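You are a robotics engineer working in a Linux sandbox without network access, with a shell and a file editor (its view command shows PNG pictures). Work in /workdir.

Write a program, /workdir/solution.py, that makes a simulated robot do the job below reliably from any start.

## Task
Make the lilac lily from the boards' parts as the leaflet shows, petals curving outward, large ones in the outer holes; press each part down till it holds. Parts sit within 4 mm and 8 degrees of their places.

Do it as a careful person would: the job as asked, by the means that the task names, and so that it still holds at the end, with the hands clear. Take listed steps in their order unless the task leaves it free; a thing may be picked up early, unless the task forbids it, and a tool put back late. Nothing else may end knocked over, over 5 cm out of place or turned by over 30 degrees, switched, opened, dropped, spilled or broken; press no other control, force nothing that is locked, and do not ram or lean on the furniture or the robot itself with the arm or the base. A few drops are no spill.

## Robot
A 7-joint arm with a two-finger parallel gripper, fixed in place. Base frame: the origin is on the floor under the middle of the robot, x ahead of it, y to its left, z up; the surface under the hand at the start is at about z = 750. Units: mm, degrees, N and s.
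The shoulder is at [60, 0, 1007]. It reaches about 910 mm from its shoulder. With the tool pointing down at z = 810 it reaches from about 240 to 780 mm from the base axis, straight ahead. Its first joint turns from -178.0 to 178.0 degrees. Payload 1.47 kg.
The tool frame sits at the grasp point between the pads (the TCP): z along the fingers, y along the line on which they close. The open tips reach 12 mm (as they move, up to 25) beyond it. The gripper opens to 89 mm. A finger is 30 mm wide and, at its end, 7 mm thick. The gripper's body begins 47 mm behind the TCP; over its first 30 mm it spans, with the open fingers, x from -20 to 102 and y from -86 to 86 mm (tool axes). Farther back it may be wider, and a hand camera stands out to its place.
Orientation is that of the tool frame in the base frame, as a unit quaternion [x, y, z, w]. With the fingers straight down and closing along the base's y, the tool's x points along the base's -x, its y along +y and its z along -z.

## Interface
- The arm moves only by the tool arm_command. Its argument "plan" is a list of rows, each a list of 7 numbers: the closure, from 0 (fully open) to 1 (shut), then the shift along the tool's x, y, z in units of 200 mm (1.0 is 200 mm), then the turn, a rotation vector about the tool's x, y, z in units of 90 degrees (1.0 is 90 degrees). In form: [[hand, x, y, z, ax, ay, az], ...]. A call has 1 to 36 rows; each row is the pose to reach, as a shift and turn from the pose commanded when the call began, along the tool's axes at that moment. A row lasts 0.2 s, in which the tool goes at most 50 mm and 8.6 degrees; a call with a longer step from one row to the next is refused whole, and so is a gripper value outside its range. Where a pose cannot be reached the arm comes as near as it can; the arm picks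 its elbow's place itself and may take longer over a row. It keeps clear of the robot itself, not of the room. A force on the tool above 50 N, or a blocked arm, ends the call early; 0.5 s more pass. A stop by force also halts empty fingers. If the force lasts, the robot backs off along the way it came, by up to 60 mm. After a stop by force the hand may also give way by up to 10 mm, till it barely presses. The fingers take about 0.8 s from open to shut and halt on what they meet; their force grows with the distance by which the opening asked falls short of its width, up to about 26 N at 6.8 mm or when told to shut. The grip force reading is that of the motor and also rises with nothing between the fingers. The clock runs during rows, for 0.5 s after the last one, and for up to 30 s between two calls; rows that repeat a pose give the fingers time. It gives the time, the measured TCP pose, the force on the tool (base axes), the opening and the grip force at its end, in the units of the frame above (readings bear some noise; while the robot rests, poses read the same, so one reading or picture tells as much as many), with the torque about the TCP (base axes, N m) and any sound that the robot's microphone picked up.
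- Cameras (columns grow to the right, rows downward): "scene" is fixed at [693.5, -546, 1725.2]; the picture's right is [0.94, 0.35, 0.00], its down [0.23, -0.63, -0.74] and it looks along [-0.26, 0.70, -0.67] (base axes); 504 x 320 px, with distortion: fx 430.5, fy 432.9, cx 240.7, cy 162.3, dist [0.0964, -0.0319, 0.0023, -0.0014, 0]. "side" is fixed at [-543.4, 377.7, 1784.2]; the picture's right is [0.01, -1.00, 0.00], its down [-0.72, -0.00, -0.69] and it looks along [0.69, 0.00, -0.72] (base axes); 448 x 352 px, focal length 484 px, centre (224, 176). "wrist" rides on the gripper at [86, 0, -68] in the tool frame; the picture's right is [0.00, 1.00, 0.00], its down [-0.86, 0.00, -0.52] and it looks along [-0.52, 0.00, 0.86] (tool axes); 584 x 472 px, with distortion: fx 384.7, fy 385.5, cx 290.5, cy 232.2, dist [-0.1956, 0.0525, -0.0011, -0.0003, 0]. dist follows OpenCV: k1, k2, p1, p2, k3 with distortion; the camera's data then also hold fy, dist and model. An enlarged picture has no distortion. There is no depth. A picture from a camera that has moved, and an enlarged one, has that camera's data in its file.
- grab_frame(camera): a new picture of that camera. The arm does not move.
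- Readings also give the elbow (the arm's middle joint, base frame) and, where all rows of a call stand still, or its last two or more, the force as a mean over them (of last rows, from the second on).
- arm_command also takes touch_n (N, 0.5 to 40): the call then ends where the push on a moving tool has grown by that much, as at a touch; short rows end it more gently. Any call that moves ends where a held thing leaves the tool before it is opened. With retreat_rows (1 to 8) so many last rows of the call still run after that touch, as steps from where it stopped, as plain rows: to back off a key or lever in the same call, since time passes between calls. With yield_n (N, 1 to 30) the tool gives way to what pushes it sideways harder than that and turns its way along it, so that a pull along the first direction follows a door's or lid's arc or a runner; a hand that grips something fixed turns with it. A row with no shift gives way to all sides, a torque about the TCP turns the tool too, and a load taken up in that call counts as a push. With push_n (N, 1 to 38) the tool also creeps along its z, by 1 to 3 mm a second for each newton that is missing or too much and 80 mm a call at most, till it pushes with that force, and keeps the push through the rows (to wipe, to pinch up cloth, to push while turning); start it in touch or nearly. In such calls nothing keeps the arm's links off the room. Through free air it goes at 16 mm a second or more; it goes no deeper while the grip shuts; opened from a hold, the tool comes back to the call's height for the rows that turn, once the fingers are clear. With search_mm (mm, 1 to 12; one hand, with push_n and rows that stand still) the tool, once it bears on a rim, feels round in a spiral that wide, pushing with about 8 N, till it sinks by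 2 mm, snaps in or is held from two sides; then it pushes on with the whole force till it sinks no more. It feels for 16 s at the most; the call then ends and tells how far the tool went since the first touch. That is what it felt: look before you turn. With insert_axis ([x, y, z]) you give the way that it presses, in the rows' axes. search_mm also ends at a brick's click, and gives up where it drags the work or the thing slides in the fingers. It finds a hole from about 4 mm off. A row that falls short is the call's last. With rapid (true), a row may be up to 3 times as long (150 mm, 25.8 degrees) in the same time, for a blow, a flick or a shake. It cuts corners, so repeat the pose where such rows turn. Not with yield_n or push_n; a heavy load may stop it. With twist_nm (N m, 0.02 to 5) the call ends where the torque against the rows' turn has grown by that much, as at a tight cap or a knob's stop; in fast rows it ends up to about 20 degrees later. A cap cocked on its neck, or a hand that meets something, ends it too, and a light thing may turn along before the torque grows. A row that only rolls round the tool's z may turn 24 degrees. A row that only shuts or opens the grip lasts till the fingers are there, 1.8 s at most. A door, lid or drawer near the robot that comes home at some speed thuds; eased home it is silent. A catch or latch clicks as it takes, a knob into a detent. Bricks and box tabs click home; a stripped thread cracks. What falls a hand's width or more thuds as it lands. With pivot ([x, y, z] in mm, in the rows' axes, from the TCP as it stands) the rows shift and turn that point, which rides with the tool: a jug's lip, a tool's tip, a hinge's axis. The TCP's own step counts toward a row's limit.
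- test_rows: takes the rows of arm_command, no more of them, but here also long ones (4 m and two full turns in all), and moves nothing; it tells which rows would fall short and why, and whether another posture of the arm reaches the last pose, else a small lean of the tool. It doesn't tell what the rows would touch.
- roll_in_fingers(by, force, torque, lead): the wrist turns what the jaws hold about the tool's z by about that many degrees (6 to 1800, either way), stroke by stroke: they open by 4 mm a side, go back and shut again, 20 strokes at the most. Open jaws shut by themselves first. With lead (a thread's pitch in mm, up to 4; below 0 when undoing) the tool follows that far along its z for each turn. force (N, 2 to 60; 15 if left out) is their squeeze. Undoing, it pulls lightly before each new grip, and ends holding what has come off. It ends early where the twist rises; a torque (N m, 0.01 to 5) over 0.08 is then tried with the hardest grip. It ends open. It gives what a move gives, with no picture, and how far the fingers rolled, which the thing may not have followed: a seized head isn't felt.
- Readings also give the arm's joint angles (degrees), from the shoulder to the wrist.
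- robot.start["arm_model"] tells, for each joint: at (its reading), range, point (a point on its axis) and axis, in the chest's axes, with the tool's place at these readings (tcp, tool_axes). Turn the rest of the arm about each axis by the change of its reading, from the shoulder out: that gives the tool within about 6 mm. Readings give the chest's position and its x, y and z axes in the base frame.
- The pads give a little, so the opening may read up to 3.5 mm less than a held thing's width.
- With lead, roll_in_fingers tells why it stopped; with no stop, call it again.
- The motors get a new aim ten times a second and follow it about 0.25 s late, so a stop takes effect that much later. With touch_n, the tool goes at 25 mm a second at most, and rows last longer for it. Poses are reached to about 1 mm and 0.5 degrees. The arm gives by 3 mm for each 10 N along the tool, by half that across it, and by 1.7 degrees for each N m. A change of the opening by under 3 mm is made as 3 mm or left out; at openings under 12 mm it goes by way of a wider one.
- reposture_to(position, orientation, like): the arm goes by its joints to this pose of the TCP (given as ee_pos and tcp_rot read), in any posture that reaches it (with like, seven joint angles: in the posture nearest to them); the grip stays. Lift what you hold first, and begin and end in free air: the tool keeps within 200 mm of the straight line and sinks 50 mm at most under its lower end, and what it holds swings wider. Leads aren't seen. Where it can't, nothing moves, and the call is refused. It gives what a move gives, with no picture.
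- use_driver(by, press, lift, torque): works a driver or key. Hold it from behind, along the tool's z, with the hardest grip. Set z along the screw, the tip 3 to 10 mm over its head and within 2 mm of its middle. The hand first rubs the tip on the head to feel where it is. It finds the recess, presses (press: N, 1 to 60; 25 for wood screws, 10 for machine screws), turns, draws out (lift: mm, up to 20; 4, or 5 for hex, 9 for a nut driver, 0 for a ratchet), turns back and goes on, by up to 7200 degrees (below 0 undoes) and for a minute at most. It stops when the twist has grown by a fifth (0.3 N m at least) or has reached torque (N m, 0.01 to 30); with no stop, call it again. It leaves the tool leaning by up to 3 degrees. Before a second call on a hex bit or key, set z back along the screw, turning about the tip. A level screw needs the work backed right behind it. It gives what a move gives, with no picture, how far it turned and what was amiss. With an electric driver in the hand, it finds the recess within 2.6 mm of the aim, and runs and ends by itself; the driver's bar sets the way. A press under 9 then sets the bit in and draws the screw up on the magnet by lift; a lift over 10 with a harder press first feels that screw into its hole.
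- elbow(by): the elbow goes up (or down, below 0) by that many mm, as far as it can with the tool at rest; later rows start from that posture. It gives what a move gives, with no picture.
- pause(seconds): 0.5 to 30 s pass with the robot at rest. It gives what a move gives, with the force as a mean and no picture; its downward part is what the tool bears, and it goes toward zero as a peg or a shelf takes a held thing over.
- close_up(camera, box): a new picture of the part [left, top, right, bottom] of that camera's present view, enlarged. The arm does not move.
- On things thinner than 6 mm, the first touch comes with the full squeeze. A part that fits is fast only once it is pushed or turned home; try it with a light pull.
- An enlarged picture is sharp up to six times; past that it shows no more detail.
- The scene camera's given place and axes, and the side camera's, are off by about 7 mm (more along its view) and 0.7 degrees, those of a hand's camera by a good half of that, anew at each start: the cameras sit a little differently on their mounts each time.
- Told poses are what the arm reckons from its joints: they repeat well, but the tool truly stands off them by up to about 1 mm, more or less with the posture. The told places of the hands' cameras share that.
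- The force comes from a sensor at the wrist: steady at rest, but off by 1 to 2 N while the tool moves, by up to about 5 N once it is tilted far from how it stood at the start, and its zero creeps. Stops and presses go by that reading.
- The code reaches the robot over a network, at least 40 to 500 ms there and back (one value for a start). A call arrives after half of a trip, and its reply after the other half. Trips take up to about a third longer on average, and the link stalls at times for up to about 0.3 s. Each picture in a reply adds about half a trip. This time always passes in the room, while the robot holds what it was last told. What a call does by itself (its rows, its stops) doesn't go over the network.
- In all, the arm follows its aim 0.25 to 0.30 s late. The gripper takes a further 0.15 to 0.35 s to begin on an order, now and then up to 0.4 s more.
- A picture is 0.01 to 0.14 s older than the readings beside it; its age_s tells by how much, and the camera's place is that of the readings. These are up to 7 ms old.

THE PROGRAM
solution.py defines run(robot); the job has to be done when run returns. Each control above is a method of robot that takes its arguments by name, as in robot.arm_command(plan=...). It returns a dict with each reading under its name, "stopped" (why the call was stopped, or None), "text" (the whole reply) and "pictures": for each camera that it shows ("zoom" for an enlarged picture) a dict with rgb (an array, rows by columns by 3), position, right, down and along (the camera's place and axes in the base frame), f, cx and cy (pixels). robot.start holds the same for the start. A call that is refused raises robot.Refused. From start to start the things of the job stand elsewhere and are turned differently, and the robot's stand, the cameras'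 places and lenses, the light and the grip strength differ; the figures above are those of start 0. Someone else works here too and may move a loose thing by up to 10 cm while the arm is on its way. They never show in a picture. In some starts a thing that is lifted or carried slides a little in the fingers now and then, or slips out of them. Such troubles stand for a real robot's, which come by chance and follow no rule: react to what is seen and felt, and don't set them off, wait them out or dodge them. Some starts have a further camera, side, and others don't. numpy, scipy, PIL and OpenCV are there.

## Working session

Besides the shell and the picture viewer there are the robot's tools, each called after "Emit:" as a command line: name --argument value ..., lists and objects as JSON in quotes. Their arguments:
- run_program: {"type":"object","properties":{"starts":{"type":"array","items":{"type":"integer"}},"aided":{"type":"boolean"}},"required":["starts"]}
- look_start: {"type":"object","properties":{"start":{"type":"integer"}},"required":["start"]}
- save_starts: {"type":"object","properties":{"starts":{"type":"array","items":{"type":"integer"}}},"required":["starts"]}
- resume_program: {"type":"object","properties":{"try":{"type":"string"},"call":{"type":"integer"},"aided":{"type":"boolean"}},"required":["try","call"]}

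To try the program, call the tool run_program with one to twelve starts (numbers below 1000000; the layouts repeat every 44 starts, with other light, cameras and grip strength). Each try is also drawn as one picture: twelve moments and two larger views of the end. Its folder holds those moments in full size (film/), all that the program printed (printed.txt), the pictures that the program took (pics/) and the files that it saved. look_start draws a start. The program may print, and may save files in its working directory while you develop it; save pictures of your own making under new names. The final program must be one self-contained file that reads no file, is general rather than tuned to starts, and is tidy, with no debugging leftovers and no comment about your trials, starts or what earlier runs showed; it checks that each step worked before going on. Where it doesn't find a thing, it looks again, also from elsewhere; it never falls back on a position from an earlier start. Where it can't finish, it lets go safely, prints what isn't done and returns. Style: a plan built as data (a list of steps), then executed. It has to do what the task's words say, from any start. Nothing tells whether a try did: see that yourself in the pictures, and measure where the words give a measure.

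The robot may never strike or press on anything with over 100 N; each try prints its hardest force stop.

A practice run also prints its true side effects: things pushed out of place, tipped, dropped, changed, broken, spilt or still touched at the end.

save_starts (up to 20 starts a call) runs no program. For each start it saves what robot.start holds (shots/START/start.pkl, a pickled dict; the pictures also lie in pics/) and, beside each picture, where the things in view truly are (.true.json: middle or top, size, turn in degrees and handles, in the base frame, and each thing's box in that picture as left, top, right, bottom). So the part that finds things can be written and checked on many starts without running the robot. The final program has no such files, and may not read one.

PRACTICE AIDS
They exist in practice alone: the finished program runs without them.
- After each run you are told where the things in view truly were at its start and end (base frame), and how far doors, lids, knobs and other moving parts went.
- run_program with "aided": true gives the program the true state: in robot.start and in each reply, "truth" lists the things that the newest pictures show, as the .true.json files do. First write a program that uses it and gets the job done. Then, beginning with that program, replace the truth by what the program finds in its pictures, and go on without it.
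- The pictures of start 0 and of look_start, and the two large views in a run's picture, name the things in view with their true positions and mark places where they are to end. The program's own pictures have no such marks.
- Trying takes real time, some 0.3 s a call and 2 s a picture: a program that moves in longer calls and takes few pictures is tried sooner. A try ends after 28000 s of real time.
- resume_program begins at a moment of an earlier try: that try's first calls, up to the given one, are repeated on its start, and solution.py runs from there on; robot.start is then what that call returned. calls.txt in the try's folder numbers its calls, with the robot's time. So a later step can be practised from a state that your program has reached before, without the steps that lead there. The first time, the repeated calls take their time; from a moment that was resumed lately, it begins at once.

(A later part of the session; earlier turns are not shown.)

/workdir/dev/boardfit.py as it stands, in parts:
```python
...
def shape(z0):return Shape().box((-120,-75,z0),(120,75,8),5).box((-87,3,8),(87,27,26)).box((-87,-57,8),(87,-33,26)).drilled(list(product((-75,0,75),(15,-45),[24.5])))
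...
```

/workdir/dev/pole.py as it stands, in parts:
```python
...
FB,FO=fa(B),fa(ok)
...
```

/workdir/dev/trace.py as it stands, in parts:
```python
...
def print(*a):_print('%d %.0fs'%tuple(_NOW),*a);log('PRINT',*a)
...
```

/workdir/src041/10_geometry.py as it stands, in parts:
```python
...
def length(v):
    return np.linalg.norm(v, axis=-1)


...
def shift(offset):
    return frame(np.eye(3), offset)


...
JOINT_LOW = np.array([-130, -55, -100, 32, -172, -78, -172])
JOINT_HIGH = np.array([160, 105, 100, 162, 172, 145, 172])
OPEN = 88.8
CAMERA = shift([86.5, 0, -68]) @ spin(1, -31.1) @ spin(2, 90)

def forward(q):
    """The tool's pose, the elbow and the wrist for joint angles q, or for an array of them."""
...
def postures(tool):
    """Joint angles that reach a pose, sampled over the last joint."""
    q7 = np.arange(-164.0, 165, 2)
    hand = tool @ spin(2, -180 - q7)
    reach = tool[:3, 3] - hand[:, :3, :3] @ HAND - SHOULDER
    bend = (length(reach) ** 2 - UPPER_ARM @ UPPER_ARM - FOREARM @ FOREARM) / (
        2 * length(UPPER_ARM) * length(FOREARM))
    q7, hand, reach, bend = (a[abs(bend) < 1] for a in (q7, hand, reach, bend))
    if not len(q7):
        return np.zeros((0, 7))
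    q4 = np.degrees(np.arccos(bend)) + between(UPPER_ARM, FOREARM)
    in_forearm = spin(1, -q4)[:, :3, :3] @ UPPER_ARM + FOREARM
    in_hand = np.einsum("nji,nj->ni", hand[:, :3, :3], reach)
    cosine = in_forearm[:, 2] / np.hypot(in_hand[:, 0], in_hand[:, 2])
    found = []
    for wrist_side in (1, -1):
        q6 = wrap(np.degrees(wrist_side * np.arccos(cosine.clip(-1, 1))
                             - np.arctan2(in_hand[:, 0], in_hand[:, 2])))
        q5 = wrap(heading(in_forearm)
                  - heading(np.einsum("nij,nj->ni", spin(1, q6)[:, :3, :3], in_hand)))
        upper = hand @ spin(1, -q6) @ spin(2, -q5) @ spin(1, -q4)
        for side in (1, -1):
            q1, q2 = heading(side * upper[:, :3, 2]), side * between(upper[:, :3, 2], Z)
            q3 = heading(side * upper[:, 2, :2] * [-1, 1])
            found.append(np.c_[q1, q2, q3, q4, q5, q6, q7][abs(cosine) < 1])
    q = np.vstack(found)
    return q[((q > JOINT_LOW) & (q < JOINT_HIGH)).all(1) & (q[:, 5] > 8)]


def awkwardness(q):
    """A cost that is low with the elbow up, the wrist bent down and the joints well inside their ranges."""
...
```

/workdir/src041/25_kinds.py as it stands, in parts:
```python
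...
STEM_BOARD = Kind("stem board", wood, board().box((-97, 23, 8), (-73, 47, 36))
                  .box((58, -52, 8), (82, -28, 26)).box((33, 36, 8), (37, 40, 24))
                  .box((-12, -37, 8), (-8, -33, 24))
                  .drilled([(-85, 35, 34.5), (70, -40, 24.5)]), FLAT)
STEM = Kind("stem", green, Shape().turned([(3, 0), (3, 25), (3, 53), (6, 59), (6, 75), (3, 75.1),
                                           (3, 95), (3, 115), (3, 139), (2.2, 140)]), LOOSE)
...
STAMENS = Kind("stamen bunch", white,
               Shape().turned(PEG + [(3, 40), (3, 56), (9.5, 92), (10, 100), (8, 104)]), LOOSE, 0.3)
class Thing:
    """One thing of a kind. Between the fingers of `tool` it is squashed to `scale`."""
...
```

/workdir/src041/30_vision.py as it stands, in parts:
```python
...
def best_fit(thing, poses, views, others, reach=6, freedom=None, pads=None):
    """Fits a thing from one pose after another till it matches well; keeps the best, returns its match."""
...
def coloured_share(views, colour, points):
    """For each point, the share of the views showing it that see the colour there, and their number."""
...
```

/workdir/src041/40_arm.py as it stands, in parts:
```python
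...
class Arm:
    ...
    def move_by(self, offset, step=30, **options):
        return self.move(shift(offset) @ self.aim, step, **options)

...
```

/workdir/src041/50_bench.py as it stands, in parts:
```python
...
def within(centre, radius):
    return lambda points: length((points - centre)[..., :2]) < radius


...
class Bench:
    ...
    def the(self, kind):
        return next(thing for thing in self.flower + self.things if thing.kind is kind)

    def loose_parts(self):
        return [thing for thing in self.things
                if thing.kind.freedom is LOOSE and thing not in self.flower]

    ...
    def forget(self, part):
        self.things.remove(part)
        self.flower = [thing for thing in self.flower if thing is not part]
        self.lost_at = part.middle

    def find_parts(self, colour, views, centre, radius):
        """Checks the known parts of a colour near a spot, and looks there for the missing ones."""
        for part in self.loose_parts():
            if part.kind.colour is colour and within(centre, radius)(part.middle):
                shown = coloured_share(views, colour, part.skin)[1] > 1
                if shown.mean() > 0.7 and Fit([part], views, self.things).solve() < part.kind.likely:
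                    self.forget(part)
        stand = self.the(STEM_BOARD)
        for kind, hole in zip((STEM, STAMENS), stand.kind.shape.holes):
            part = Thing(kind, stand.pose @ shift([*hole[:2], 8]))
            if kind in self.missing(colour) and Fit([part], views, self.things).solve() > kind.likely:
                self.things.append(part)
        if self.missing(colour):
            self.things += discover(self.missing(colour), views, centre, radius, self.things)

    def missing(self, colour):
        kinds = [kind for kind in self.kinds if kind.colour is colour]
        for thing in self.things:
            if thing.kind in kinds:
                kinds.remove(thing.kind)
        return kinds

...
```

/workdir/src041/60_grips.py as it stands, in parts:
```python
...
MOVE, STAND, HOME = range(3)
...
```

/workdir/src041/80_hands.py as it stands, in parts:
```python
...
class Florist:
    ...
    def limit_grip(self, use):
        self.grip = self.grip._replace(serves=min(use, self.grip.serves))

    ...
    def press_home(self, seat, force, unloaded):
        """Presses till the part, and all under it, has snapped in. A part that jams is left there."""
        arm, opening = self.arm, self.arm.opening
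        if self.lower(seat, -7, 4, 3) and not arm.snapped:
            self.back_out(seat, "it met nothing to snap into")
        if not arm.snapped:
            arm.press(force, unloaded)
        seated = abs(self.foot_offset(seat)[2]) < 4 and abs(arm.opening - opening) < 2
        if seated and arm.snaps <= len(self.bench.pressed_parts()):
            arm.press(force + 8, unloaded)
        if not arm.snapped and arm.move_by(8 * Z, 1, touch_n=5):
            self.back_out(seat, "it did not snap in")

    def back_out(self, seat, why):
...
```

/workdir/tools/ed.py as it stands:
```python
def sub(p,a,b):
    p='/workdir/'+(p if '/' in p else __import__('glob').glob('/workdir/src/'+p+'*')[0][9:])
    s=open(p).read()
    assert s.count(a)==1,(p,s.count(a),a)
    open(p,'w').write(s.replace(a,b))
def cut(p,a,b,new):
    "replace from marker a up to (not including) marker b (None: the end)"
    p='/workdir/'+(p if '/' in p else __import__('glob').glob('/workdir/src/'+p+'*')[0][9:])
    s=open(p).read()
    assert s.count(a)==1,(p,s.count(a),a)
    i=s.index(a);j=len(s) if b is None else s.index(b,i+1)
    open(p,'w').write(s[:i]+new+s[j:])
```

```bash
cd /workdir && cat >> dev/pole.py <<'E'
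rb,ro=length(FB-[-120,200]).min(0),length(FO-[-120,200]).min(0)
print(np.sort(rb),[(t,(ro<t).sum()) for t in (80,85,90,95)])
E
python dev/pole.py | tail -1; cat tools/ed.py; python dev/misfit.py 'x041*' 2>&1 | tail -20; cat dev/misfit.py
```

```text
[ 37.  44.  58.  63.  69.  74.  75.  75.  75.  76.  76.  78.  79.  79.  82.  82. 143.] [(80, np.int64(10)), (85, np.int64(19)), (90, np.int64(37)), (95, np.int64(55))]
def sub(p,a,b):
    p='/workdir/'+(p if '/' in p else __import__('glob').glob('/workdir/src/'+p+'*')[0][9:])
    s=open(p).read()
    assert s.count(a)==1,(p,s.count(a),a)
    open(p,'w').write(s.replace(a,b))
def cut(p,a,b,new):
    "replace from marker a up to (not including) marker b (None: the end)"
    p='/workdir/'+(p if '/' in p else __import__('glob').glob('/workdir/src/'+p+'*')[0][9:])
    s=open(p).read()
    assert s.count(a)==1,(p,s.count(a),a)
    i=s.index(a);j=len(s) if b is None else s.index(b,i+1)
    open(p,'w').write(s[:i]+new+s[j:])
041_start111 0.72/298/ 2/1=0.17  0.77/312/ 0/0=0.07  0.87/259/ 1/1=0.09  0.55/ 70/ 3/1=0.32  0.68/ 88/ 1/0=0.06  0.75/ 94/ 2/1=0.20
     quick   0.66/193/ 2/1=0.16  0.77/241/ 0/0=0.04  0.82/199/ 1/0=0.09  0.40/ 51/ 3/1=0.52  0.71/115/ 1/1=0.10  0.29/ 15/ 2/1=1.03
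041_start115 0.86/268/ 0/1=0.10  0.77/268/ 0/1=0.11  0.84/335/ 1/0=0.14  0.58/ 81/ 0/1=0.15  0.76/103/ 1/1=0.14  0.82/104/ 3/1=0.30
     quick   0.73/202/ 0/1=0.14  0.76/199/ 0/1=0.14  0.74/189/ 1/0=0.08  0.46/ 52/ 3/1=0.28  0.69/ 61/ 1/1=0.11  0.87/105/ 1/1=0.13
041_start116 0.78/275/ 2/1=0.17  0.82/311/ 1/1=0.13  0.88/350/ 1/1=0.13  0.87/159/ 2/1=0.18  0.70/ 95/ 2/0=0.22  0.65/ 74/ 1/0=0.15
     quick   0.77/158/ 2/1=0.18  0.81/153/ 1/1=0.10  0.90/269/ 1/1=0.11  0.77/127/ 2/0=0.16  0.68/ 70/ 2/1=0.19  0.61/ 57/ 1/1=0.17
041_start139 0.79/310/ 1/1=0.12  0.73/226/ 1/1=0.11  0.75/181/ 2/1=0.23  0.81/116/ 3/1=0.27  0.60/ 64/ 1/1=0.13  0.59/ 89/ 3/1=0.29
     quick   0.71/152/ 0/1=0.13  0.77/165/ 1/0=0.07  0.72/138/ 2/2=0.24  0.71/ 60/ 1/0=0.07  0.65/ 78/ 1/1=0.14  0.64/ 36/ 4/1=0.36
041_start147 0.73/196/ 2/1=0.22  0.77/203/ 0/1=0.07  0.80/217/ 2/1=0.18  0.84/ 77/ 5/1=0.46  0.67/ 62/ 1/1=0.12  0.70/ 81/ 1/1=0.17
     quick   0.71/170/ 1/1=0.17  0.80/155/ 0/1=0.07  0.73/ 91/ 2/1=0.17  0.78/ 78/ 6/2=0.63  0.79/ 48/ 1/1=0.17  0.67/ 56/ 2/1=0.25
041_start181 0.74/216/ 4/1=0.42  0.69/252/ 1/0=0.08  0.72/214/ 1/2=0.25  0.52/ 59/ 3/2=0.31  0.71/ 81/ 3/2=0.34  0.80/ 96/ 4/3=0.43
     quick   0.84/163/ 2/2=0.25  0.59/178/ 1/1=0.19  0.90/164/ 1/1=0.21  0.77/ 67/ 2/1=0.18  0.66/ 59/ 3/1=0.25  0.82/ 93/ 2/1=0.18
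041_start186 0.78/270/ 0/0=0.06  0.79/239/ 2/1=0.18  0.91/221/ 1/0=0.07  0.64/ 74/ 1/1=0.14  0.73/ 97/ 1/1=0.12  0.72/ 87/ 2/1=0.18
     quick   0.70/150/ 1/1=0.10  0.85/187/ 1/1=0.15  0.43/ 88/ 1/1=0.33  0.58/ 51/ 4/3=0.41  0.64/ 64/ 0/1=0.10  0.77/ 44/ 4/2=0.44
041_start27  0.78/246/ 1/0=0.07  0.84/223/ 2/1=0.17  0.72/254/ 1/1=0.10  0.62/ 77/ 2/1=0.15  0.59/ 67/ 1/0=0.09  0.81/ 95/ 2/1=0.16
     quick   0.83/166/ 1/1=0.19  0.92/204/ 1/1=0.19  0.75/160/ 0/1=0.09  0.84/ 53/ 1/1=0.17  0.69/ 58/ 1/1=0.09  0.75/ 61/ 0/1=0.12
041_start45  0.75/239/ 2/1=0.18  0.84/320/ 1/0=0.08  0.74/208/ 1/1=0.11  0.64/ 71/ 2/2=0.23  0.72/ 79/ 2/1=0.19  0.91/128/ 1/1=0.16
     quick   0.69/177/ 1/1=0.14  0.85/237/ 1/1=0.11  0.76/176/ 1/1=0.10  0.65/ 94/ 1/1=0.13  0.67/ 65/ 0/1=0.19  0.63/ 73/ 1/2=0.25
041_start92  0.84/298/ 0/1=0.15  0.89/202/ 1/1=0.11  0.73/269/ 1/0=0.09  0.91/ 98/ 9/6=0.86  0.67/ 71/ 1/1=0.11  0.86/133/ 1/1=0.13
     quick   0.82/185/ 1/1=0.09  0.89/212/ 1/1=0.18  0.83/180/ 1/1=0.14  0.61/ 83/ 0/1=0.10  0.64/ 65/ 0/1=0.14  0.77/ 70/ 1/0=0.12
exec(open('/workdir/dev/holds.py').read())
def ideal(b,p):
    c=b.the(CALYX);st=step_of(p.kind)
    p.pose=min((Seat(c,spot,spin(2,yaw)).pose for spot,yaw in st.places),key=lambda P:length((P-p.pose)[:3,3]))
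def show(b,p,V):
    seen=Thing(p.kind,p.pose);f=Fit([seen],V,[t for t in b.things if t is not p]);m=f.solve()
    return '%.2f/%3d/%2.0f/%.0f=%.2f'%(m,f.matched,turn_between(seen.pose,p.pose),length(seen.middle-p.middle),b.misfit(p,V))
for d in sorted(glob.glob('/workdir/runs/'+sys.argv[1][1:])):
    run=d.split('/')[-1];R,S=RS(run)
    C=[j for j in range(len(R)) if R[j][0]=='close_up'][-5:]
    b=bench_at(run,C[-1]);V=[view_at(R,S,j) for j in C]
    for p in b.petals():ideal(b,p)
    print(run.ljust(12),'  '.join(show(b,p,V) for p in b.petals()));o=[]
    for i,(n,k,r) in enumerate(R):
        if 'snap' in str(r.get('heard')):
            b=bench_at(run,i);p=b.held
            if p.kind not in BLADES:continue
            j=next(j for j in range(i,len(R)) if R[j][0]=='close_up' and R[j-1][2].get('gripper_force',9)<3)
            b.things.append(p);b.flower.append(p)
            for q in b.petals():ideal(b,q)
            o.append(show(b,p,views_for(R,S,j+2,p)))
    print('     quick  ','  '.join(o))
```

```bash
cd /workdir && cat src/30_vision.py
```

```text
# ---------------------------------------------------------------- vision

HOLE_PATCH = np.array([(x, y, 0) for x, y in product(np.linspace(-5.5, 5.5, 15), repeat=2)
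                       if np.hypot(x, y) < 5.7])
UPSIDE_DOWN = about(28 * Z, spin(0, 180))   # so turned, the calyx has nearly the same outline from above


class View:
    """An undistorted picture of a spot. `mount` is the correction of its camera's `told` pose."""

    def __init__(self, picture, camera, spot):
        self.rgb = cv2.GaussianBlur(picture["rgb"] * camera.gains, (0, 0), 0.7)
        self.channels = cv2.split(self.rgb)
        self.size = np.array(self.rgb.shape[1::-1])
        self.focus, self.centre = picture["f"], np.array([picture["cx"], picture["cy"]]) - 0.5
        self.told, self.mount = camera.told, camera.mount
        self.distance = length(spot - self.pose[:3, 3])
        self.scale = self.focus / self.distance
        self.masks, self.fields = {}, {}
        self.hidden, self.hides_held = np.zeros((2, *self.rgb.shape[:2]), np.uint8)

    def mark_hand(self, tool, corners):
        """Notes what the hand hides. Of a finger beyond a held part, only one face can hide that."""
        eye = apply(inverse(tool), self.pose[:3, 3])
        for box in corners.reshape(-1, 8, 3):
            beyond = (box[:, 1] > max(0, eye[1] - 5)).all() or (box[:, 1] < min(0, eye[1] + 5)).all()
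            face = slice(4, 8) if eye[0] > 0 else slice(4)
            self.hidden |= self.paint(apply(tool, box), [slice(8)])
            self.hides_held |= self.paint(apply(tool, box), [face if beyond else slice(8)])

    def mark_balls(self, balls):
        """Notes what is hidden by those balls that are in front of the spot."""
        for pixel, depth, ball in zip(*self.project(balls[:, :3]), balls):
            if ball[3] < depth and length(ball[:3] - self.pose[:3, 3]) < self.distance:
                for image in (self.hidden, self.hides_held):
                    cv2.circle(image, pixel.astype(int).tolist(), int(ball[3] * self.focus / depth), 1, -1)

    @property
    def pose(self):
        return self.told @ self.mount

    def project(self, points):
        """Pixels and depths of points of the base frame."""
        pose = self.pose
        seen = (points - pose[:3, 3]) @ pose[:3, :3]
        depth = np.maximum(seen[..., 2], 10)
        return seen[..., :2] / depth[..., None] * self.focus + self.centre, depth

    def read(self, image, pixels):
        column, row = np.moveaxis(np.round(pixels).astype(int).clip(0, self.size - 1), -1, 0)
        return image[row, column]

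    def shows(self, pixels, blind=None):
        inside = ((pixels > 5) & (pixels < self.size - 6)).all(-1)
        return inside & (self.read(self.hidden if blind is None else blind, pixels) == 0)

    def paint(self, corners, pieces):
        image = np.zeros(self.rgb.shape[:2], np.uint8)
        pixels = np.round(self.project(corners)[0] * 16).astype(np.int32)
        for piece in pieces:
            cv2.fillConvexPoly(image, cv2.convexHull(pixels[piece]), 1, 8, 4)
        return image

    def silhouette(self, thing):
        return self.paint(apply(thing.placing, thing.kind.shape.corners), thing.kind.shape.pieces)

    def mask(self, colour):
        if colour not in self.masks:
            self.masks[colour] = cv2.medianBlur(colour(self).astype(np.uint8), 3)
        return self.masks[colour]

    def field(self, colour):
        """The distance from each pixel to the colour, and its slopes."""
        if colour not in self.fields:
            mask = self.mask(colour)
            outside, inside = (cv2.distanceTransform(m, cv2.DIST_L2, 5).clip(0, 999)
                               for m in (1 - mask, mask))
            distance = cv2.GaussianBlur(outside - inside, (0, 0), 1)
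            self.fields[colour] = np.dstack([distance, *np.gradient(distance)[::-1]])
        return self.fields[colour]

    def blind_to(self, thing, others, held):
        """Where the outline of a thing cannot be told from the fingers or from other things."""
        blind = np.zeros_like(self.hidden)
        depth = self.project(thing.middle)[1]
        for other in others:
            hides = other.kind.freedom is LOOSE and self.project(other.middle)[1] < depth
            if other is not thing and (hides or other.kind.colour in (thing.kind.colour, lilac)):
                blind |= self.silhouette(other)
        blind = cv2.dilate(blind, None, iterations=int(1.5 * self.focus / depth) + 1)
        return blind | (self.hides_held if held else self.hidden)

    def edge_offsets(self, thing, blind, reach):
        """Outline pixels with their depths and normals, and how far outside them the edge is."""
        pixels, depths = self.project(apply(thing.placing, thing.kind.shape.corners))
        scale = self.focus / depths.mean()
        points, normals = [np.zeros((0, 2))], [np.zeros((0, 2))]
        for line in cv2.findContours(self.silhouette(thing), cv2.RETR_LIST, cv2.CHAIN_APPROX_NONE)[0]:
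            if len(line) > 20:
                index = np.arange(0, len(line), int(np.clip(2 * scale, 2, 12)))
                near = line[(index + np.arange(-3, 4)[:, None]) % len(line), 0]
                points.append(near[2:5].mean(0))
                normals.append(unit((near[-1] - near[0])[:, ::-1] * [-1, 1]))
        points, normals = np.vstack(points), np.vstack(normals)
        shown = self.shows(points, blind)
        points, normals = points[shown], normals[shown]
        if not len(points):
            return np.zeros((0, 6))
        span = int(min(reach * scale, 80)) + 6
        steps = np.arange(-span, span + 1)
        grid = (points[:, None] + normals[:, None] * steps[:, None]).astype(np.float32)
        inside = self.read(self.mask(thing.kind.colour), grid) > 0
        leaves = inside[:, 3:-5] & ~inside[:, 4:-4]
        nearest = np.where(leaves, abs(steps[4:-4] - 0.5), np.inf).argmin(1)[:, None]
        window = nearest + np.arange(1, 6)
        contrast = length(np.diff(cv2.remap(self.rgb, grid, None, cv2.INTER_LINEAR), axis=1))
        weight = np.take_along_axis(contrast, window, 1) ** 4 + 1e-9
        offsets = (weight * (steps[window] + 0.5)).sum(1) / weight.sum(1)
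        return np.c_[points, depths[cKDTree(pixels).query(points)[1]], normals,
                     np.where(leaves.any(1), offsets, np.nan)]

    def hole_offsets(self, thing, blind):
        """The same for the dark middles of a thing's holes, along columns and along rows."""
        holes = thing.kind.shape.holes
        pixels, depths = self.project(apply(thing.placing, holes))
        patches = self.project(apply(thing.placing, holes[:, None] + HOLE_PATCH))[0]
        shown = self.shows(patches, blind).all(1)
        if not shown.any() or between(thing.pose[:3, 2], self.pose[:3, 3] - thing.middle) > 62:
            return np.zeros((0, 6))
        light = cv2.remap(self.rgb, patches.astype(np.float32), None, cv2.INTER_LINEAR).sum(2) + 1
        dark = np.maximum(0, 0.65 - light / np.percentile(light, 85, axis=1)[:, None]) + 1e-9
        offsets = (dark[..., None] * patches).sum(1) / dark.sum(1)[:, None] - pixels
        offsets[dark.mean(1) < 0.03] = np.nan
        return np.vstack([np.c_[pixels, depths, 0 * pixels + way, offsets @ way][shown]
                          for way in np.eye(2)])

    def evidence(self, thing, blind, reach):
        """Points of a thing, which are on its outline, and which way, how far and how surely they are off."""
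        edges, holes = self.edge_offsets(thing, blind, reach), self.hole_offsets(thing, blind)
        rows = np.vstack([edges, np.repeat(holes, 12 if thing.kind.freedom is FLAT else 2, 0)])
        rays, depths, normals = (rows[:, :2] - self.centre) / self.focus, rows[:, 2], rows[:, 3:5]
        points = apply(self.pose, np.c_[rays, np.ones(len(rays))] * depths[:, None])
        ways = np.c_[normals, -(normals * rays).sum(1)] @ self.pose[:3, :3].T
        pixel = depths / self.focus
        return points, np.arange(len(rows)) < len(edges), ways, rows[:, 5] * pixel, 0.5 + 0.7 * pixel


def camera_pose(picture):
    axes = Rotation.from_matrix(np.c_[picture["right"], picture["down"], picture["along"]])
    return frame(axes.as_matrix(), picture["position"])


def leverage(pose, points, ways):
    """How far points go along their ways for each shift and turn in the frame of a pose."""
    return np.c_[ways @ pose[:3, :3], np.radians(np.cross(points - pose[:3, 3], ways)) @ pose[:3, :3]]


class Fit:
    """Moves things, as one body, until their outlines and holes match the views.

    For a held thing, `pads` is the frame in which it can shift and turn.
    """

    def __init__(self, things, views, others=(), freedom=None, pads=None):
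        self.things, self.pads = things, pads
        self.sights = [(thing, view, view.blind_to(thing, others, held=pads is not None))
                       for thing in things for view in views]
        self.stiffness = 1 / (np.r_[freedom or things[0].kind.freedom, 0.08] + 1e-5) ** 2
        self.motion = np.zeros(8)
        self.match = self.matched = 0

    @property
    def pivot(self):
        return shift(self.things[0].middle) if self.pads is None else self.pads

    def equations(self, reach, mounts=()):
        """Normal equations in the body's shift, turn, squash and swell, and the mounts' shifts and turns."""
        matrix = np.diag(np.r_[self.stiffness, np.zeros(6 * len(mounts))])
        vector = np.r_[-self.stiffness * self.motion, np.zeros(6 * len(mounts))]
        matched, total, pivot = 0, 10, self.pivot
        for thing, view, blind in self.sights:
            points, on_outline, ways, offsets, noise = view.evidence(thing, blind, reach)
            offsets = np.nan_to_num(offsets, nan=1e6) - on_outline * self.motion[7]
            _, across, _, middle = thing.tool[:3].T
            slopes = np.column_stack([
                leverage(pivot, apply(inverse(thing.squash), points), ways @ thing.squash[:3, :3]),
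                (ways @ across) * ((points - middle) @ across), on_outline,
                *(-leverage(view.pose, points, ways) * (mount is view.mount) for mount in mounts)])
            weights = 1 / (noise * (1 + (offsets / (0.4 * noise + 0.4 * reach)) ** 2)) ** 2
            matrix += slopes.T * weights @ slopes
            vector += slopes.T * weights @ offsets
            matched, total = matched + (abs(offsets) < noise).sum(), total + len(offsets)
        self.match, self.matched = matched / total, matched
        return matrix, vector

    def step(self, motion):
        self.motion += motion
        change = self.pivot @ twist(motion) @ inverse(self.pivot)
        for thing in self.things:
            thing.pose = change @ thing.pose
            thing.scale = min(1, thing.scale * np.exp(motion[6]))

    def solve(self, reach=6):
        """Returns the share of the visible outline that matches."""
        for span in [*np.geomspace(reach, 1, int(4 + reach / 2)), 1]:
            matrix, vector = self.equations(span)
            self.step(np.linalg.solve(matrix[:8, :8], vector[:8]))
        return self.match


def turn_to_holes(calyx, views, others, pads):
    """Turns a calyx round, or over, if that explains its holes clearly better; tells whether it did."""
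    turns = spin(2, np.r_[0:60:2, -60:0:2])
    turns, votes = np.vstack([turns, UPSIDE_DOWN @ turns]), np.repeat([0.0, -3.0], len(turns))
    for view in views:
        copy = Thing(CALYX, calyx.pose)
        fit = Fit([copy], [view], others, SHIFTED, pads)
        fit.solve(4)
        for k, turn in enumerate(turns):
            offsets = view.hole_offsets(Thing(CALYX, copy.pose @ turn), fit.sights[0][2])[:, 5]
            votes[k] += np.nansum(np.exp(-(length(offsets.reshape(2, -1).T) / view.scale / 1.5) ** 2))
    better = votes.max() > votes[0] + 1.5
    if better:
        calyx.pose = calyx.pose @ turns[votes.argmax()]
    return better


def best_fit(thing, poses, views, others, reach=6, freedom=None, pads=None):
    """Fits a thing from one pose after another till it matches well; keeps the best, returns its match."""
    best, others = (-1, thing), [other for other in others if other is not thing]
    for pose in poses:
        trial = Thing(thing.kind, pose, thing.tool, thing.scale)
        match = Fit([trial], views, others, freedom, pads).solve(reach)
        if thing.kind is CALYX and match > 0.3 and turn_to_holes(trial, views, others, pads):
            match = Fit([trial], views, others, freedom, pads).solve(2)
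        if match > best[0] + 0.03:
            best = (match, trial)
        if match > thing.kind.likely + 0.25:
            break
    thing.pose, thing.scale = best[1].pose, best[1].scale
    return best[0]


def calibrate(cameras, scenes, reach):
    """Fits the cameras' mounts together with scenes (things, views), and corrects them in place."""
    fits = [Fit([thing], views, things) for things, views in scenes for thing in things]
    mounts = [camera.mount for camera in cameras]
    stiffness = 1 / np.concatenate([camera.doubt for camera in cameras]) ** 2
    for span in np.geomspace(reach, 1, 8):
        total, pull = np.diag(stiffness), -stiffness * np.concatenate([*map(untwist, mounts)])
        parts = []
        for fit in fits:
            matrix, vector = fit.equations(span, mounts)
            parts.append(np.linalg.solve(matrix[:8, :8], np.c_[matrix[:8, 8:], vector[:8]]))
            total += matrix[8:, 8:] - matrix[8:, :8] @ parts[-1][:, :-1]
            pull += vector[8:] - matrix[8:, :8] @ parts[-1][:, -1]
        motions = np.linalg.solve(total, pull)
        for mount, motion in zip(mounts, motions.reshape(-1, 6)):
            mount[:] = mount @ twist(motion)
        for fit, part in zip(fits, parts):
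            fit.step(part[:, -1] - part[:, :-1] @ motions)


def aim_roughly(mount, boards, views):
    """Turns a mount until the boards, and not their surroundings, cover the wood in its views."""
    views = [view for view in views if view.mount is mount]
    grid = np.array(list(product(range(-136, 137, 8), range(-92, 93, 8), [8])))
    points = np.array([apply(board.pose, grid) for board in boards])

    def cover(turn):
        mount[:] = turn
        return (coloured_share(views, wood, points)[0] @ board_pattern(*grid.T[:2])).sum()

    mount[:] = max((spin(0, a) @ spin(1, b) for a, b in product(np.arange(-2.6, 2.7, 0.2), repeat=2)),
                   key=cover)


def coloured_share(views, colour, points):
    """For each point, the share of the views showing it that see the colour there, and their number."""
    hits = count = 0
    for view in views:
        pixels = view.project(points)[0]
        shown = view.shows(pixels)
        hits, count = hits + shown * view.read(view.mask(colour), pixels), count + shown
    return hits / np.maximum(count, 1), count


def find_patch(views, colour, height, pattern, yaws, allowed):
    """The pose on the table at which a pattern (above 0: the colour, below 0: not it) fits best."""
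    grid = np.stack(np.meshgrid(np.arange(-100.0, 1100, 4), np.arange(-900.0, 900, 4),
                                [TABLE + height], indexing="ij"), -1)[:, :, 0]
    share, count = coloured_share(views, colour, grid)
    permitted = allowed(grid)
    local = grid[:101, :101] - grid[50, 50]
    best = (0, None)
    for yaw in yaws:
        weights = pattern(*np.moveaxis(apply(spin(2, -yaw), local)[..., :2], -1, 0))
        score = permitted
        for image, zone in ((share, weights > 0), ((count > 0) - share, weights < 0)):
            score = score * cv2.filter2D(image, -1, zone / zone.sum(), borderType=cv2.BORDER_CONSTANT)
        if score.max() > best[0]:
            spot = grid[np.unravel_index(score.argmax(), score.shape)] - height * Z
            best = (score.max(), shift(spot) @ spin(2, yaw))
    return best


def guesses(kind, views, turns, spots, keep):
    """Draws many poses into the kind's colour at once; returns the best distinct ones as things."""
    points = kind.shape.sample(36) - kind.shape.middle
    for softness in np.geomspace(12, 1.5, 20):
        arms = points @ turns.transpose(0, 2, 1)
        matrix, vector, cost = 0.5 * np.eye(6), 0, 0
        for view in views:
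            pixels, depths = view.project(arms + spots[:, None])
            field, shown = view.read(view.field(kind.colour), pixels), view.shows(pixels)
            misses = np.maximum(field[..., 0] * depths / view.focus, 0) * shown
            inward = -(field[..., 1:] * (pixels - view.centre)).sum(-1) / view.focus
            ways = np.dstack([field[..., 1:], inward]) @ view.pose[:3, :3].T
            slopes = np.dstack([ways, np.cross(arms, ways) / 30])
            weighted = slopes.transpose(0, 2, 1) * ((misses > 0) / (1 + (misses / softness) ** 2))[:, None]
            matrix, vector = matrix + weighted @ slopes, vector - weighted @ misses[..., None]
            cost = cost + (np.minimum(misses, 4) + 0.7 * ~shown).mean(1)
        motion = 1.3 * np.linalg.solve(matrix, vector)[..., 0]
        order = cost.argsort()[:max(60, int(0.92 * len(cost)))]
        spots = (spots + motion[:, :3])[order]
        turns = (Rotation.from_rotvec(motion[:, 3:] / 30).as_matrix() @ turns)[order]
    found = []
    for turn, spot in zip(turns, spots):
        thing = Thing(kind, frame(turn, spot) @ shift(-kind.shape.middle))
        if len(found) < keep and not any(alike(thing, other) for other in found):
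            found.append(thing)
    return found


def alike(a, b):
    same_axis = between(a.pose[:3, 2], b.pose[:3, 2]) < 30
    return same_axis and cKDTree(a.skin).query(b.skin[::9])[0].max() < 10


def recognise(kinds, views, spot, others):
    """The thing of one of these kinds that best explains what is at a spot, and its match."""
    best = (0, None)
    turns = Rotation.random(260, random_state=1).as_matrix()
    for kind in kinds:
        anchors = np.resize(kind.shape.sample(13) - kind.shape.middle, (260, 3, 1))
        for thing in guesses(kind, views, turns, spot - 0.5 * (turns @ anchors)[..., 0], 5):
            poses = [thing.pose] + [thing.pose @ UPSIDE_DOWN] * (kind is CALYX)
            match = best_fit(thing, poses, views, others)
            if match > best[0] and supported(thing, others):
                best = (match, thing)
    return best


def supported(thing, others):
    """Whether a thing rests on something; an end of it may hang over the table's edge."""
    heights = thing.skin[:, 2] - TABLE
    gap = cKDTree(np.vstack([other.skin for other in others])).query(thing.skin)[0].min()
    return np.percentile(heights, 20) > -3 and min(heights.min(), gap) < 6


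def discover(wanted, views, centre, radius, known):
    """Finds things of the wanted kinds, all of one colour, near a spot and apart from known ones."""
    wanted, found, colour, likely = list(wanted), [], wanted[0].colour, wanted[0].likely
    across = np.arange(-radius, radius, 4.0)
    cells = np.stack(np.meshgrid(centre[0] + across, centre[1] + across,
                                 np.arange(TABLE + 3, centre[2] + 110, 4)), -1).reshape(-1, 3)
    cells = cells[length((cells - centre)[:, :2]) < np.where(cells[:, 2] < TABLE + 130, radius, 90)]
    share, count = coloured_share(views, colour, cells)
    cells = cells[(share > 0.74) & (count >= max(2, 0.6 * len(views)))]

    def apart(points, thing, distance):
        return cKDTree(thing.skin).query(points, distance_upper_bound=distance + 1)[0] > distance

    for thing in known:
        if thing.kind.colour is colour:
            cells = cells[apart(cells, thing, 10)]
    untried, options = cells, []
    for rounds_left in range(8 + 5 * len(wanted), -len(wanted), -1):
        searching = rounds_left > 0 and len(untried) > 6
        options.sort(key=lambda option: option[0])
        if options and options[-1][0] > likely + (0.27 if searching else 0.05):
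            thing = options.pop()[1]
            found.append(thing)
            wanted.remove(thing.kind)
            untried = untried[apart(untried, thing, 10)]
            options = [(Fit([other], views, known + found).solve(3), other) for _, other in options
                       if other.kind in wanted and apart(other.skin, thing, 4).mean() > 0.7]
        elif wanted and searching:
            seeds = untried[::len(untried) // 500 + 1]
            seed = seeds[cKDTree(untried).query_ball_point(seeds, 22, return_length=True).argmax()]
            match, thing = recognise(dict.fromkeys(wanted), views, seed, known + found)
            untried = untried[length(untried - seed) > 22]
            if match > likely - 0.05 and all(apart(thing.skin, other, 3).mean() > 0.7
                                             for other in known + found if other.kind.colour is colour):
                options.append((match, thing))
                untried = untried[apart(untried, thing, 5)]
    return found
```

```bash
cd /workdir && for d in runs/03[1256]* runs/041*; do n=$(grep -c "did not snap" $d/log.txt 2>/dev/null); [ "$n" != 0 ] && echo $d $n; done; ls runs/041_start100; for d in runs/03[1256]* runs/041*; do cat $d/printed.txt 2>/dev/null; done | grep -v '^ *[0-9]' | sed 's/[0-9.]\+//g' | sort | uniq -c | sort -rn | head -40
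```

```text
runs/031_start1 2
runs/032_start15 1
runs/032_start27 1
runs/035_start66 8
runs/041_start100 3
calls.txt
film
film.png
log.txt
pics
printed.txt
replies.pkl
solution.py
states.pkl
```

```bash
cd /workdir && cat runs/041_start100/printed.txt | head -30; for r in 031_start1 032_start15 032_start27 035_start66; do echo == $r; grep -E "did not snap|snap|choose" runs/$r/log.txt | cut -c1-150 | grep -B1 -A2 "did not" | cut -c1-140| head -24; done
```

```text
397 542s large petal: it is not in the fingers
567 752s small petal: it was not where it had been seen
647 850s small petal: it did not snap in
675 881s small petal: it did not snap in
704 913s small petal: it did not snap in
758 971s small petal: it is not in the fingers
890 1139s small petal: it did not find the hole
1003 1277s The lily is complete.
== 031_start1
 659  899.1 < choose_pick stamen bunch@[694.5   8.7 760.6] err[-0.4  0.3  1.6] tilt 0/1 yaw -46/-53 cost 26/0 up [ -0.7   0.3 100. ] hold [ 
 731  995.7 PRINT stamen bunch: it did not snap in
 760 1036.8 PRINT stamen bunch: it did not snap in
 791 1081.9 < choose_pick stamen bunch@[584.2  45.8 757. ] err[-0.3 -0.1  0.2] tilt 83/83 yaw 142/-34 cost 73/22 up [15.5 98.1 11.9] hold [ 
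 825 1133.8   . rows 6 {'push_n': 15.1} [ 590.6  292.4 1024.5] F [ 0.5 -1.9 14.4] w 21.10 27.90 snap  
== 032_start15
 312  373.7 < choose_pick large petal@[254.6 379.  759.7] err[ 0.3 -1.2  0.5] tilt 7/6 yaw 16/16 cost 32/0 up [ -5.1 -10.5  99.3] hold [-0. 
 348  418.2 PRINT large petal: it did not snap in
 377  451.2 < choose_pick large petal@[396.4 516.6 752.4] err[ 0.7 -0.1  0.3] tilt 72/72 yaw 92/92 cost 65/0 up [ 92.3 -22.4  31.3] hold [13
 409  489.4 < choose_pick large petal@[203.  432.8 758.8] err[ 0.2  0.5 -0.6] tilt 3/3 yaw 168/169 cost 23/0 up [ 0.6 -5.6 99.8] hold [-0.  
== 032_start27
 544  649.5 < choose_pick small petal@[353.6 239.9 765.9] err[-0.8  0.1  0.7] tilt 70/69 yaw -37/-37 cost 114/24 up [ 15.  -93.   33.6] hold
 586  698.7 PRINT small petal: it did not snap in
 613  724.6 < choose_pick small petal@[388.3 440.5 752.5] err[-0.9  0.   0.8] tilt 78/78 yaw -150/-150 cost 56/6 up [-83.4 -50.9  21.6] hold
 646  760.0 < choose_pick small petal@[388.5 272.4 759.2] err[-0.6 -0.5 -0.5] tilt 6/5 yaw 10/10 cost 54/14 up [-3.5 -9.3 99.5] hold [-0.   
== 035_start66
 666  743.9 < choose_pick small petal@[331.5 444.1 758.3] err[-1.1  1.8 -0.9] tilt 4/5 yaw 63/63 cost 48/14 up [-2.5 -7.2 99.7] hold [-0.   
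 743  836.3 PRINT small petal: it did not snap in
 803  906.1 < choose_pick small petal@[385.8 387.  759.6] err[-0.9 -1.   0.6] tilt 3/3 yaw -28/-28 cost 50/10 up [-1.1 -5.4 99.8] hold [-0. 
 849  958.1 PRINT small petal: it did not snap in
 875  984.1 PRINT small petal: it did not snap in
 907 1016.5 PRINT small petal: it did not snap in
 950 1058.8 < choose_pick small petal@[334.5 437.5 759.8] err[-0.7 -0.7  0.1] tilt 5/5 yaw 11/12 cost 54/24 up [-1.2 -9.4 99.6] hold [-0.  1
 999 1119.7 < choose_pick small petal@[242.3 503.8 759.9] err[-1.2 -0.8 -0.4] tilt 84/85 yaw 101/103 cost 63/13 up [ 93.  -35.4   9.9] hold 
1059 1182.7 < choose_pick small petal@[334.  436.8 762.3] err[-3.2 -0.5  2.2] tilt 9/6 yaw -76/-76 cost 77/10 up [  2.6 -15.7  98.7] hold [-
1110 1251.8 PRINT small petal: it did not snap in
1133 1275.2 PRINT small petal: it did not snap in
1159 1300.8 PRINT small petal: it did not snap in
1191 1338.0 < choose_pick small petal@[234.4 524.2 753.1] err[-0.7  0.3  0.5] tilt 78/78 yaw 49/51 cost 91/6 up [-81.6 -53.9  20.8] hold [-1
1226 1393.4 < choose_pick small petal@[283.7 491.2 757.8] err[-0.9  2.1 -1.4] tilt 4/5 yaw 55/57 cost 66/34 up [-0.3 -6.8 99.8] hold [ 0.  1
--
1357 1543.7 < choose_pick small petal@[286.8 488.6 759.6] err[-2.9  2.4  0.6] tilt 5/2 yaw 132/132 cost 51/10 up [-6.9 -5.5 99.6] hold [-0. 
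1406 1608.0 PRINT small petal: it did not snap in
1438 1643.0 < choose_pick small petal@[248.3 544.5 753.6] err[-0.2 -0.9  0.9] tilt 78/78 yaw 72/74 cost 61/6 up [-81.1 -54.8  20.7] hold [-1
1486 1694.8 < choose_pick small petal@[287.4 482.5 759.3] err[-0.   0.3 -0.5] tilt 6/6 yaw 79/80 cost 48/16 up [-4.4 -9.4 99.5] hold [ 0.  1
```

```bash
cd /workdir && PYTHONPATH=tools python - <<'E'
from ed import *
sub('10','''OPEN = 88.8
''','''POST = np.array([-120, 200])    # the camera post on the robot's stand
OPEN = 88.8
''')
sub('10','''    q = np.vstack(found)
    return q[((q > JOINT_LOW) & (q < JOINT_HIGH)).all(1) & (q[:, 5] > 8)]
''','''    q = np.vstack(found)
    q = q[((q > JOINT_LOW) & (q < JOINT_HIGH)).all(1) & (q[:, 5] > 8)]
    forearm = np.linspace(*forward(q)[1:], 8)
    return q[length(forearm[..., :2] - POST).min(0) > 88]
''')
sub('80','''        if not arm.snapped and arm.move_by(8 * Z, 1, touch_n=5):
''','''        if not arm.snapped and arm.move_by(8 * Z, 1, touch_n=5):
            self.limit_grip(STAND)
''')
E
grep -n "stamen" runs/041_start111/log.txt | cut -c1-210 | head -40; cat src/25_kinds.py | sed -n 60,116p
```

```text
187:  28   33.4     fit find_parts 0.63 [-0.1  0.8  1.7  0.  -0.2 -1.5] sc 1.00 stamen bunch@[ 366.5 -441.4  759.7] err[-0.6  1.5  0.7] tilt 0/0 yaw -85/-83
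202:      stamen bunch@[ 366.4 -441.6  759.9] err[-0.6  1.3  0.9] tilt 0/0 yaw -85/-83 cpu 19.6
983: 765  979.1 < choose_pick stamen bunch@[ 366.4 -441.6  759.9] err[12.4  1.3  0.9] tilt 0/2 yaw -85/-85 cost 27/0 up [ -0.2   0.2 100. ] hold [  0.   -0.  104.8] z [  -0.    0. -100.] w 20.0 open 34 tilt 0 
986: 770  985.0     fit pick_up 0.01 [ 0.2  0.2 -0.2 -1.   1.2  0. ] sc 1.00 stamen bunch@[ 365.3 -442.5  759.7] err[12.3  1.2  0.7] tilt 1/2 yaw -85/-85
992: 778  993.0     fit find_parts 0.34 [-7.4  3.2 -1.1 -1.5  5.1 -1.6] sc 1.00 stamen bunch@[ 352.3 -441.   759. ] err[ 3.9  4.1 -0.3] tilt 7/2 yaw -86/-85
993: 778  993.0 < look_again stamen bunch@[ 352.3 -441.   759. ] err[ 3.9  4.1 -0.3] tilt 7/2 yaw -86/-85 
994: 778  993.0 PRINT stamen bunch: it was not where it had been seen
995: 778  993.0 < choose_pick stamen bunch@[ 352.3 -441.   759. ] err[ 3.9  4.1 -0.3] tilt 7/2 yaw -86/-85 cost 25/0 up [  3.5 -10.9  99.3] hold [  0.   -0.  104.8] z [  -0.    0. -100.] w 19.8 open 34 tilt 7 
997: 782  996.9     fit pick_up 0.35 [-2.5 -0.5 -0.4 -1.4 -3.1 -2.1] sc 1.00 stamen bunch@[ 353.1 -443.   758.4] err[ 2.   3.4 -0.8] tilt 5/2 yaw -89/-85
1005: 792 1009.1     fit fit_in_hand 0.54 sc 1.00 stamen bunch@[ 353.7 -443.4  817.2] err[ 1.   1.  -1.9] tilt 3/2 yaw -90/-85
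1011: 799 1014.6     fit fit_in_hand 0.54 sc 0.95 stamen bunch@[ 428.7 -141.5  989.8] err[-0.4  0.8 -2.2] tilt 2/4 yaw -26/-21
1015: 803 1018.5     fit fit_in_hand 0.33 sc 0.97 stamen bunch@[ 428.9 -145.   946.2] err[-0.3 -0.6 -0.8] tilt 0/1 yaw -26/-21
1016: 803 1018.5     fit fit_in_hand 0.33 sc 0.97 stamen bunch@[ 428.9 -145.   946.2] err[-0.3 -0.6 -0.8] tilt 0/1 yaw -26/-21
1022: 808 1023.7     fit fit_in_hand 0.23 sc 0.99 stamen bunch@[ 428.6 -140.5  927. ] err[-1.4  2.1 -1.1] tilt 2/1 yaw -26/-21
1023: 808 1023.7     fit fit_in_hand 0.29 sc 1.00 stamen bunch@[ 426.2 -112.3  931.3] err[-2.5 14.9  0.5] tilt 19/1 yaw -25/-21
1037: 816 1036.9 < carry_out ======== stamen bunch None cpu 5.3
CARRIED = (1, 0.3, 2, 0.1, 3, 0.1, 0.03)

# likely: the share of its outline that has to match for a thing to count as seen.
Kind = namedtuple("Kind", "name colour shape freedom likely", defaults=[0.45])
HOLDER = Kind("holder", pale, Shape().turned([(55, 10), (55, 15), (54, 16), (13, 16), (13, 50)], 64)
              .drilled([(0, 0, 47.5)]), FLAT)
PETAL_BOARD = Kind("petal board", wood, board().box((-87, 3, 8), (87, 27, 26))
                   .box((-87, -57, 8), (87, -33, 26))
                   .drilled(list(product((-75, 0, 75), (15, -45), [24.5]))), FLAT)
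STEM_BOARD = Kind("stem board", wood, board().box((-97, 23, 8), (-73, 47, 36))
                  .box((58, -52, 8), (82, -28, 26)).box((33, 36, 8), (37, 40, 24))
                  .box((-12, -37, 8), (-8, -33, 24))
                  .drilled([(-85, 35, 34.5), (70, -40, 24.5)]), FLAT)
STEM = Kind("stem", green, Shape().turned([(3, 0), (3, 25), (3, 53), (6, 59), (6, 75), (3, 75.1),
                                           (3, 95), (3, 115), (3, 139), (2.2, 140)]), LOOSE)
LEAVES = Kind("leaf pair", green, Shape().turned([(7, 0), (7, 10), (7, 20)], 24)
              .blade(LEAF_BLADE, 90).blade(LEAF_BLADE, -90).drilled([(0, 0, 18.5)]), LOOSE)
CALYX = Kind("calyx", green, Shape().turned([(7.5, 0), (7.5, 10), (23, 18), (23, 38)], 40)
             .drilled(ring(16.5, 90, 36.5) + ring(10.5, 30, 36.5) + [(0, 0, 36.5)]), LOOSE)
LARGE = Kind("large petal", lilac, Shape().turned(PEG).blade(LARGE_BLADE), LOOSE)
SMALL = Kind("small petal", lilac, Shape().turned(PEG).blade(SMALL_BLADE), LOOSE)
STAMENS = Kind("stamen bunch", white,
               Shape().turned(PEG + [(3, 40), (3, 56), (9.5, 92), (10, 100), (8, 104)]), LOOSE, 0.3)


class Thing:
    """One thing of a kind. Between the fingers of `tool` it is squashed to `scale`."""

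    def __init__(self, kind, pose, tool=np.eye(4), scale=1.0):
        self.kind, self.pose, self.tool, self.scale = kind, pose, tool, scale

    def follow(self, tool):
        self.pose, self.tool = tool @ inverse(self.tool) @ self.pose, tool

    @property
    def squash(self):
        return self.tool @ np.diag([1, self.scale, 1, 1]) @ inverse(self.tool)

    @property
    def placing(self):
        return self.squash @ self.pose

    @property
    def foot(self):
        """The pose of its lower end, which a squash may shift and lean."""
        placing = self.placing
        return frame((aligning(self.pose[:3, 2], placing[:3, 2]) @ self.pose)[:3, :3], placing[:3, 3])

    @property
    def middle(self):
        return apply(self.pose, self.kind.shape.middle)

    @property
    def skin(self):
        return apply(self.placing, self.kind.shape.skin)
```

```bash
cd /workdir && PYTHONPATH=tools python - <<'E'
from ed import *
cut('50','''        for part in self.loose_parts():
            if part.kind.colour is colour and within(centre, radius)(part.middle):''','''            if kind in self.missing(colour) and Fit''','''        stand = self.the(STEM_BOARD)
        upright = {kind: stand.pose @ shift([*hole[:2], 8])
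                   for kind, hole in zip((STEM, STAMENS), stand.kind.shape.holes)}
        for part in self.loose_parts():
            if part.kind.colour is colour and within(centre, radius)(part.middle):
                shown = coloured_share(views, colour, part.skin)[1] > 1
                poses = [part.pose, upright[part.kind]] if part.kind in upright else [part.pose]
                if shown.mean() > 0.7 and best_fit(part, poses, views, self.things) < part.kind.likely:
                    self.forget(part)
        for kind, pose in upright.items():
            part = Thing(kind, pose)
''')
E
sed -n '/def find_parts/,/def missing/p' src/50_bench.py
sed -e "s|return '%.2f/%3d/%2.0f/%.0f=%.2f'%(m,|n=Fit([Thing(p.kind,p.pose)],V,[t for t in b.things if t is not p],NUDGED).solve(2);return 'n%.2f %.2f/%3d/%2.0f/%.0f=%.2f'%(n,m,|" dev/misfit.py > dev/misfit2.py; grep -n "^NUDGED\|^SHIFTED\|^SETTLED\|^LOOSE" src/25_kinds.py; timeout 550 python dev/misfit2.py 'x041_start[91][21]*'
```

```text
    def find_parts(self, colour, views, centre, radius):
        """Checks the known parts of a colour near a spot, and looks there for the missing ones."""
        stand = self.the(STEM_BOARD)
        upright = {kind: stand.pose @ shift([*hole[:2], 8])
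                   for kind, hole in zip((STEM, STAMENS), stand.kind.shape.holes)}
        for part in self.loose_parts():
            if part.kind.colour is colour and within(centre, radius)(part.middle):
                shown = coloured_share(views, colour, part.skin)[1] > 1
                poses = [part.pose, upright[part.kind]] if part.kind in upright else [part.pose]
                if shown.mean() > 0.7 and best_fit(part, poses, views, self.things) < part.kind.likely:
                    self.forget(part)
        for kind, pose in upright.items():
            part = Thing(kind, pose)
            if kind in self.missing(colour) and Fit([part], views, self.things).solve() > kind.likely:
                self.things.append(part)
        if self.missing(colour):
            self.things += discover(self.missing(colour), views, centre, radius, self.things)

    def missing(self, colour):
53:LOOSE = (15, 15, 15, 20, 20, 20, 0)
55:SETTLED = (0.3, 0.3, 0.2, 0.02, 0.02, 0.5, 0)
57:NUDGED = (1, 1, 1, 3, 3, 3, 0)
58:SHIFTED = (3, 3, 3, 0.5, 0.5, 0.5, 0)
041_start111 n0.71 0.72/298/ 2/1=0.17  n0.78 0.77/312/ 0/0=0.07  n0.87 0.87/259/ 1/1=0.09  n0.57 0.55/ 70/ 3/1=0.32  n0.68 0.68/ 88/ 1/0=0.06  n0.69 0.75/ 94/ 2/1=0.20
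     quick   n0.66 0.66/193/ 2/1=0.16  n0.78 0.77/241/ 0/0=0.04  n0.81 0.82/199/ 1/0=0.09  n0.44 0.40/ 51/ 3/1=0.52  n0.73 0.71/115/ 1/1=0.10  n0.28 0.29/ 15/ 2/1=1.03
041_start115 n0.85 0.86/268/ 0/1=0.10  n0.77 0.77/268/ 0/1=0.11  n0.84 0.84/335/ 1/0=0.14  n0.58 0.58/ 81/ 0/1=0.15  n0.77 0.76/103/ 1/1=0.14  n0.81 0.82/104/ 3/1=0.30
     quick   n0.73 0.73/202/ 0/1=0.14  n0.76 0.76/199/ 0/1=0.14  n0.74 0.74/189/ 1/0=0.08  n0.48 0.46/ 52/ 3/1=0.28  n0.68 0.69/ 61/ 1/1=0.11  n0.84 0.87/105/ 1/1=0.13
041_start116 n0.79 0.78/275/ 2/1=0.17  n0.82 0.82/311/ 1/1=0.13  n0.88 0.88/350/ 1/1=0.13  n0.87 0.87/159/ 2/1=0.18  n0.71 0.70/ 95/ 2/0=0.22  n0.66 0.65/ 74/ 1/0=0.15
     quick   n0.76 0.77/158/ 2/1=0.18  n0.80 0.81/153/ 1/1=0.10  n0.90 0.90/269/ 1/1=0.11  n0.77 0.77/127/ 2/0=0.16  n0.67 0.68/ 70/ 2/1=0.19  n0.62 0.61/ 57/ 1/1=0.17
041_start92  n0.84 0.84/298/ 0/1=0.15  n0.88 0.89/202/ 1/1=0.11  n0.71 0.73/269/ 1/0=0.09  n0.89 0.91/ 98/ 9/6=0.86  n0.65 0.67/ 71/ 1/1=0.11  n0.86 0.86/133/ 1/1=0.13
     quick   n0.83 0.82/185/ 1/1=0.09  n0.90 0.89/212/ 1/1=0.18  n0.83 0.83/180/ 1/1=0.14  n0.61 0.61/ 83/ 0/1=0.10  n0.65 0.64/ 65/ 0/1=0.14  n0.79 0.77/ 70/ 1/0=0.12
```

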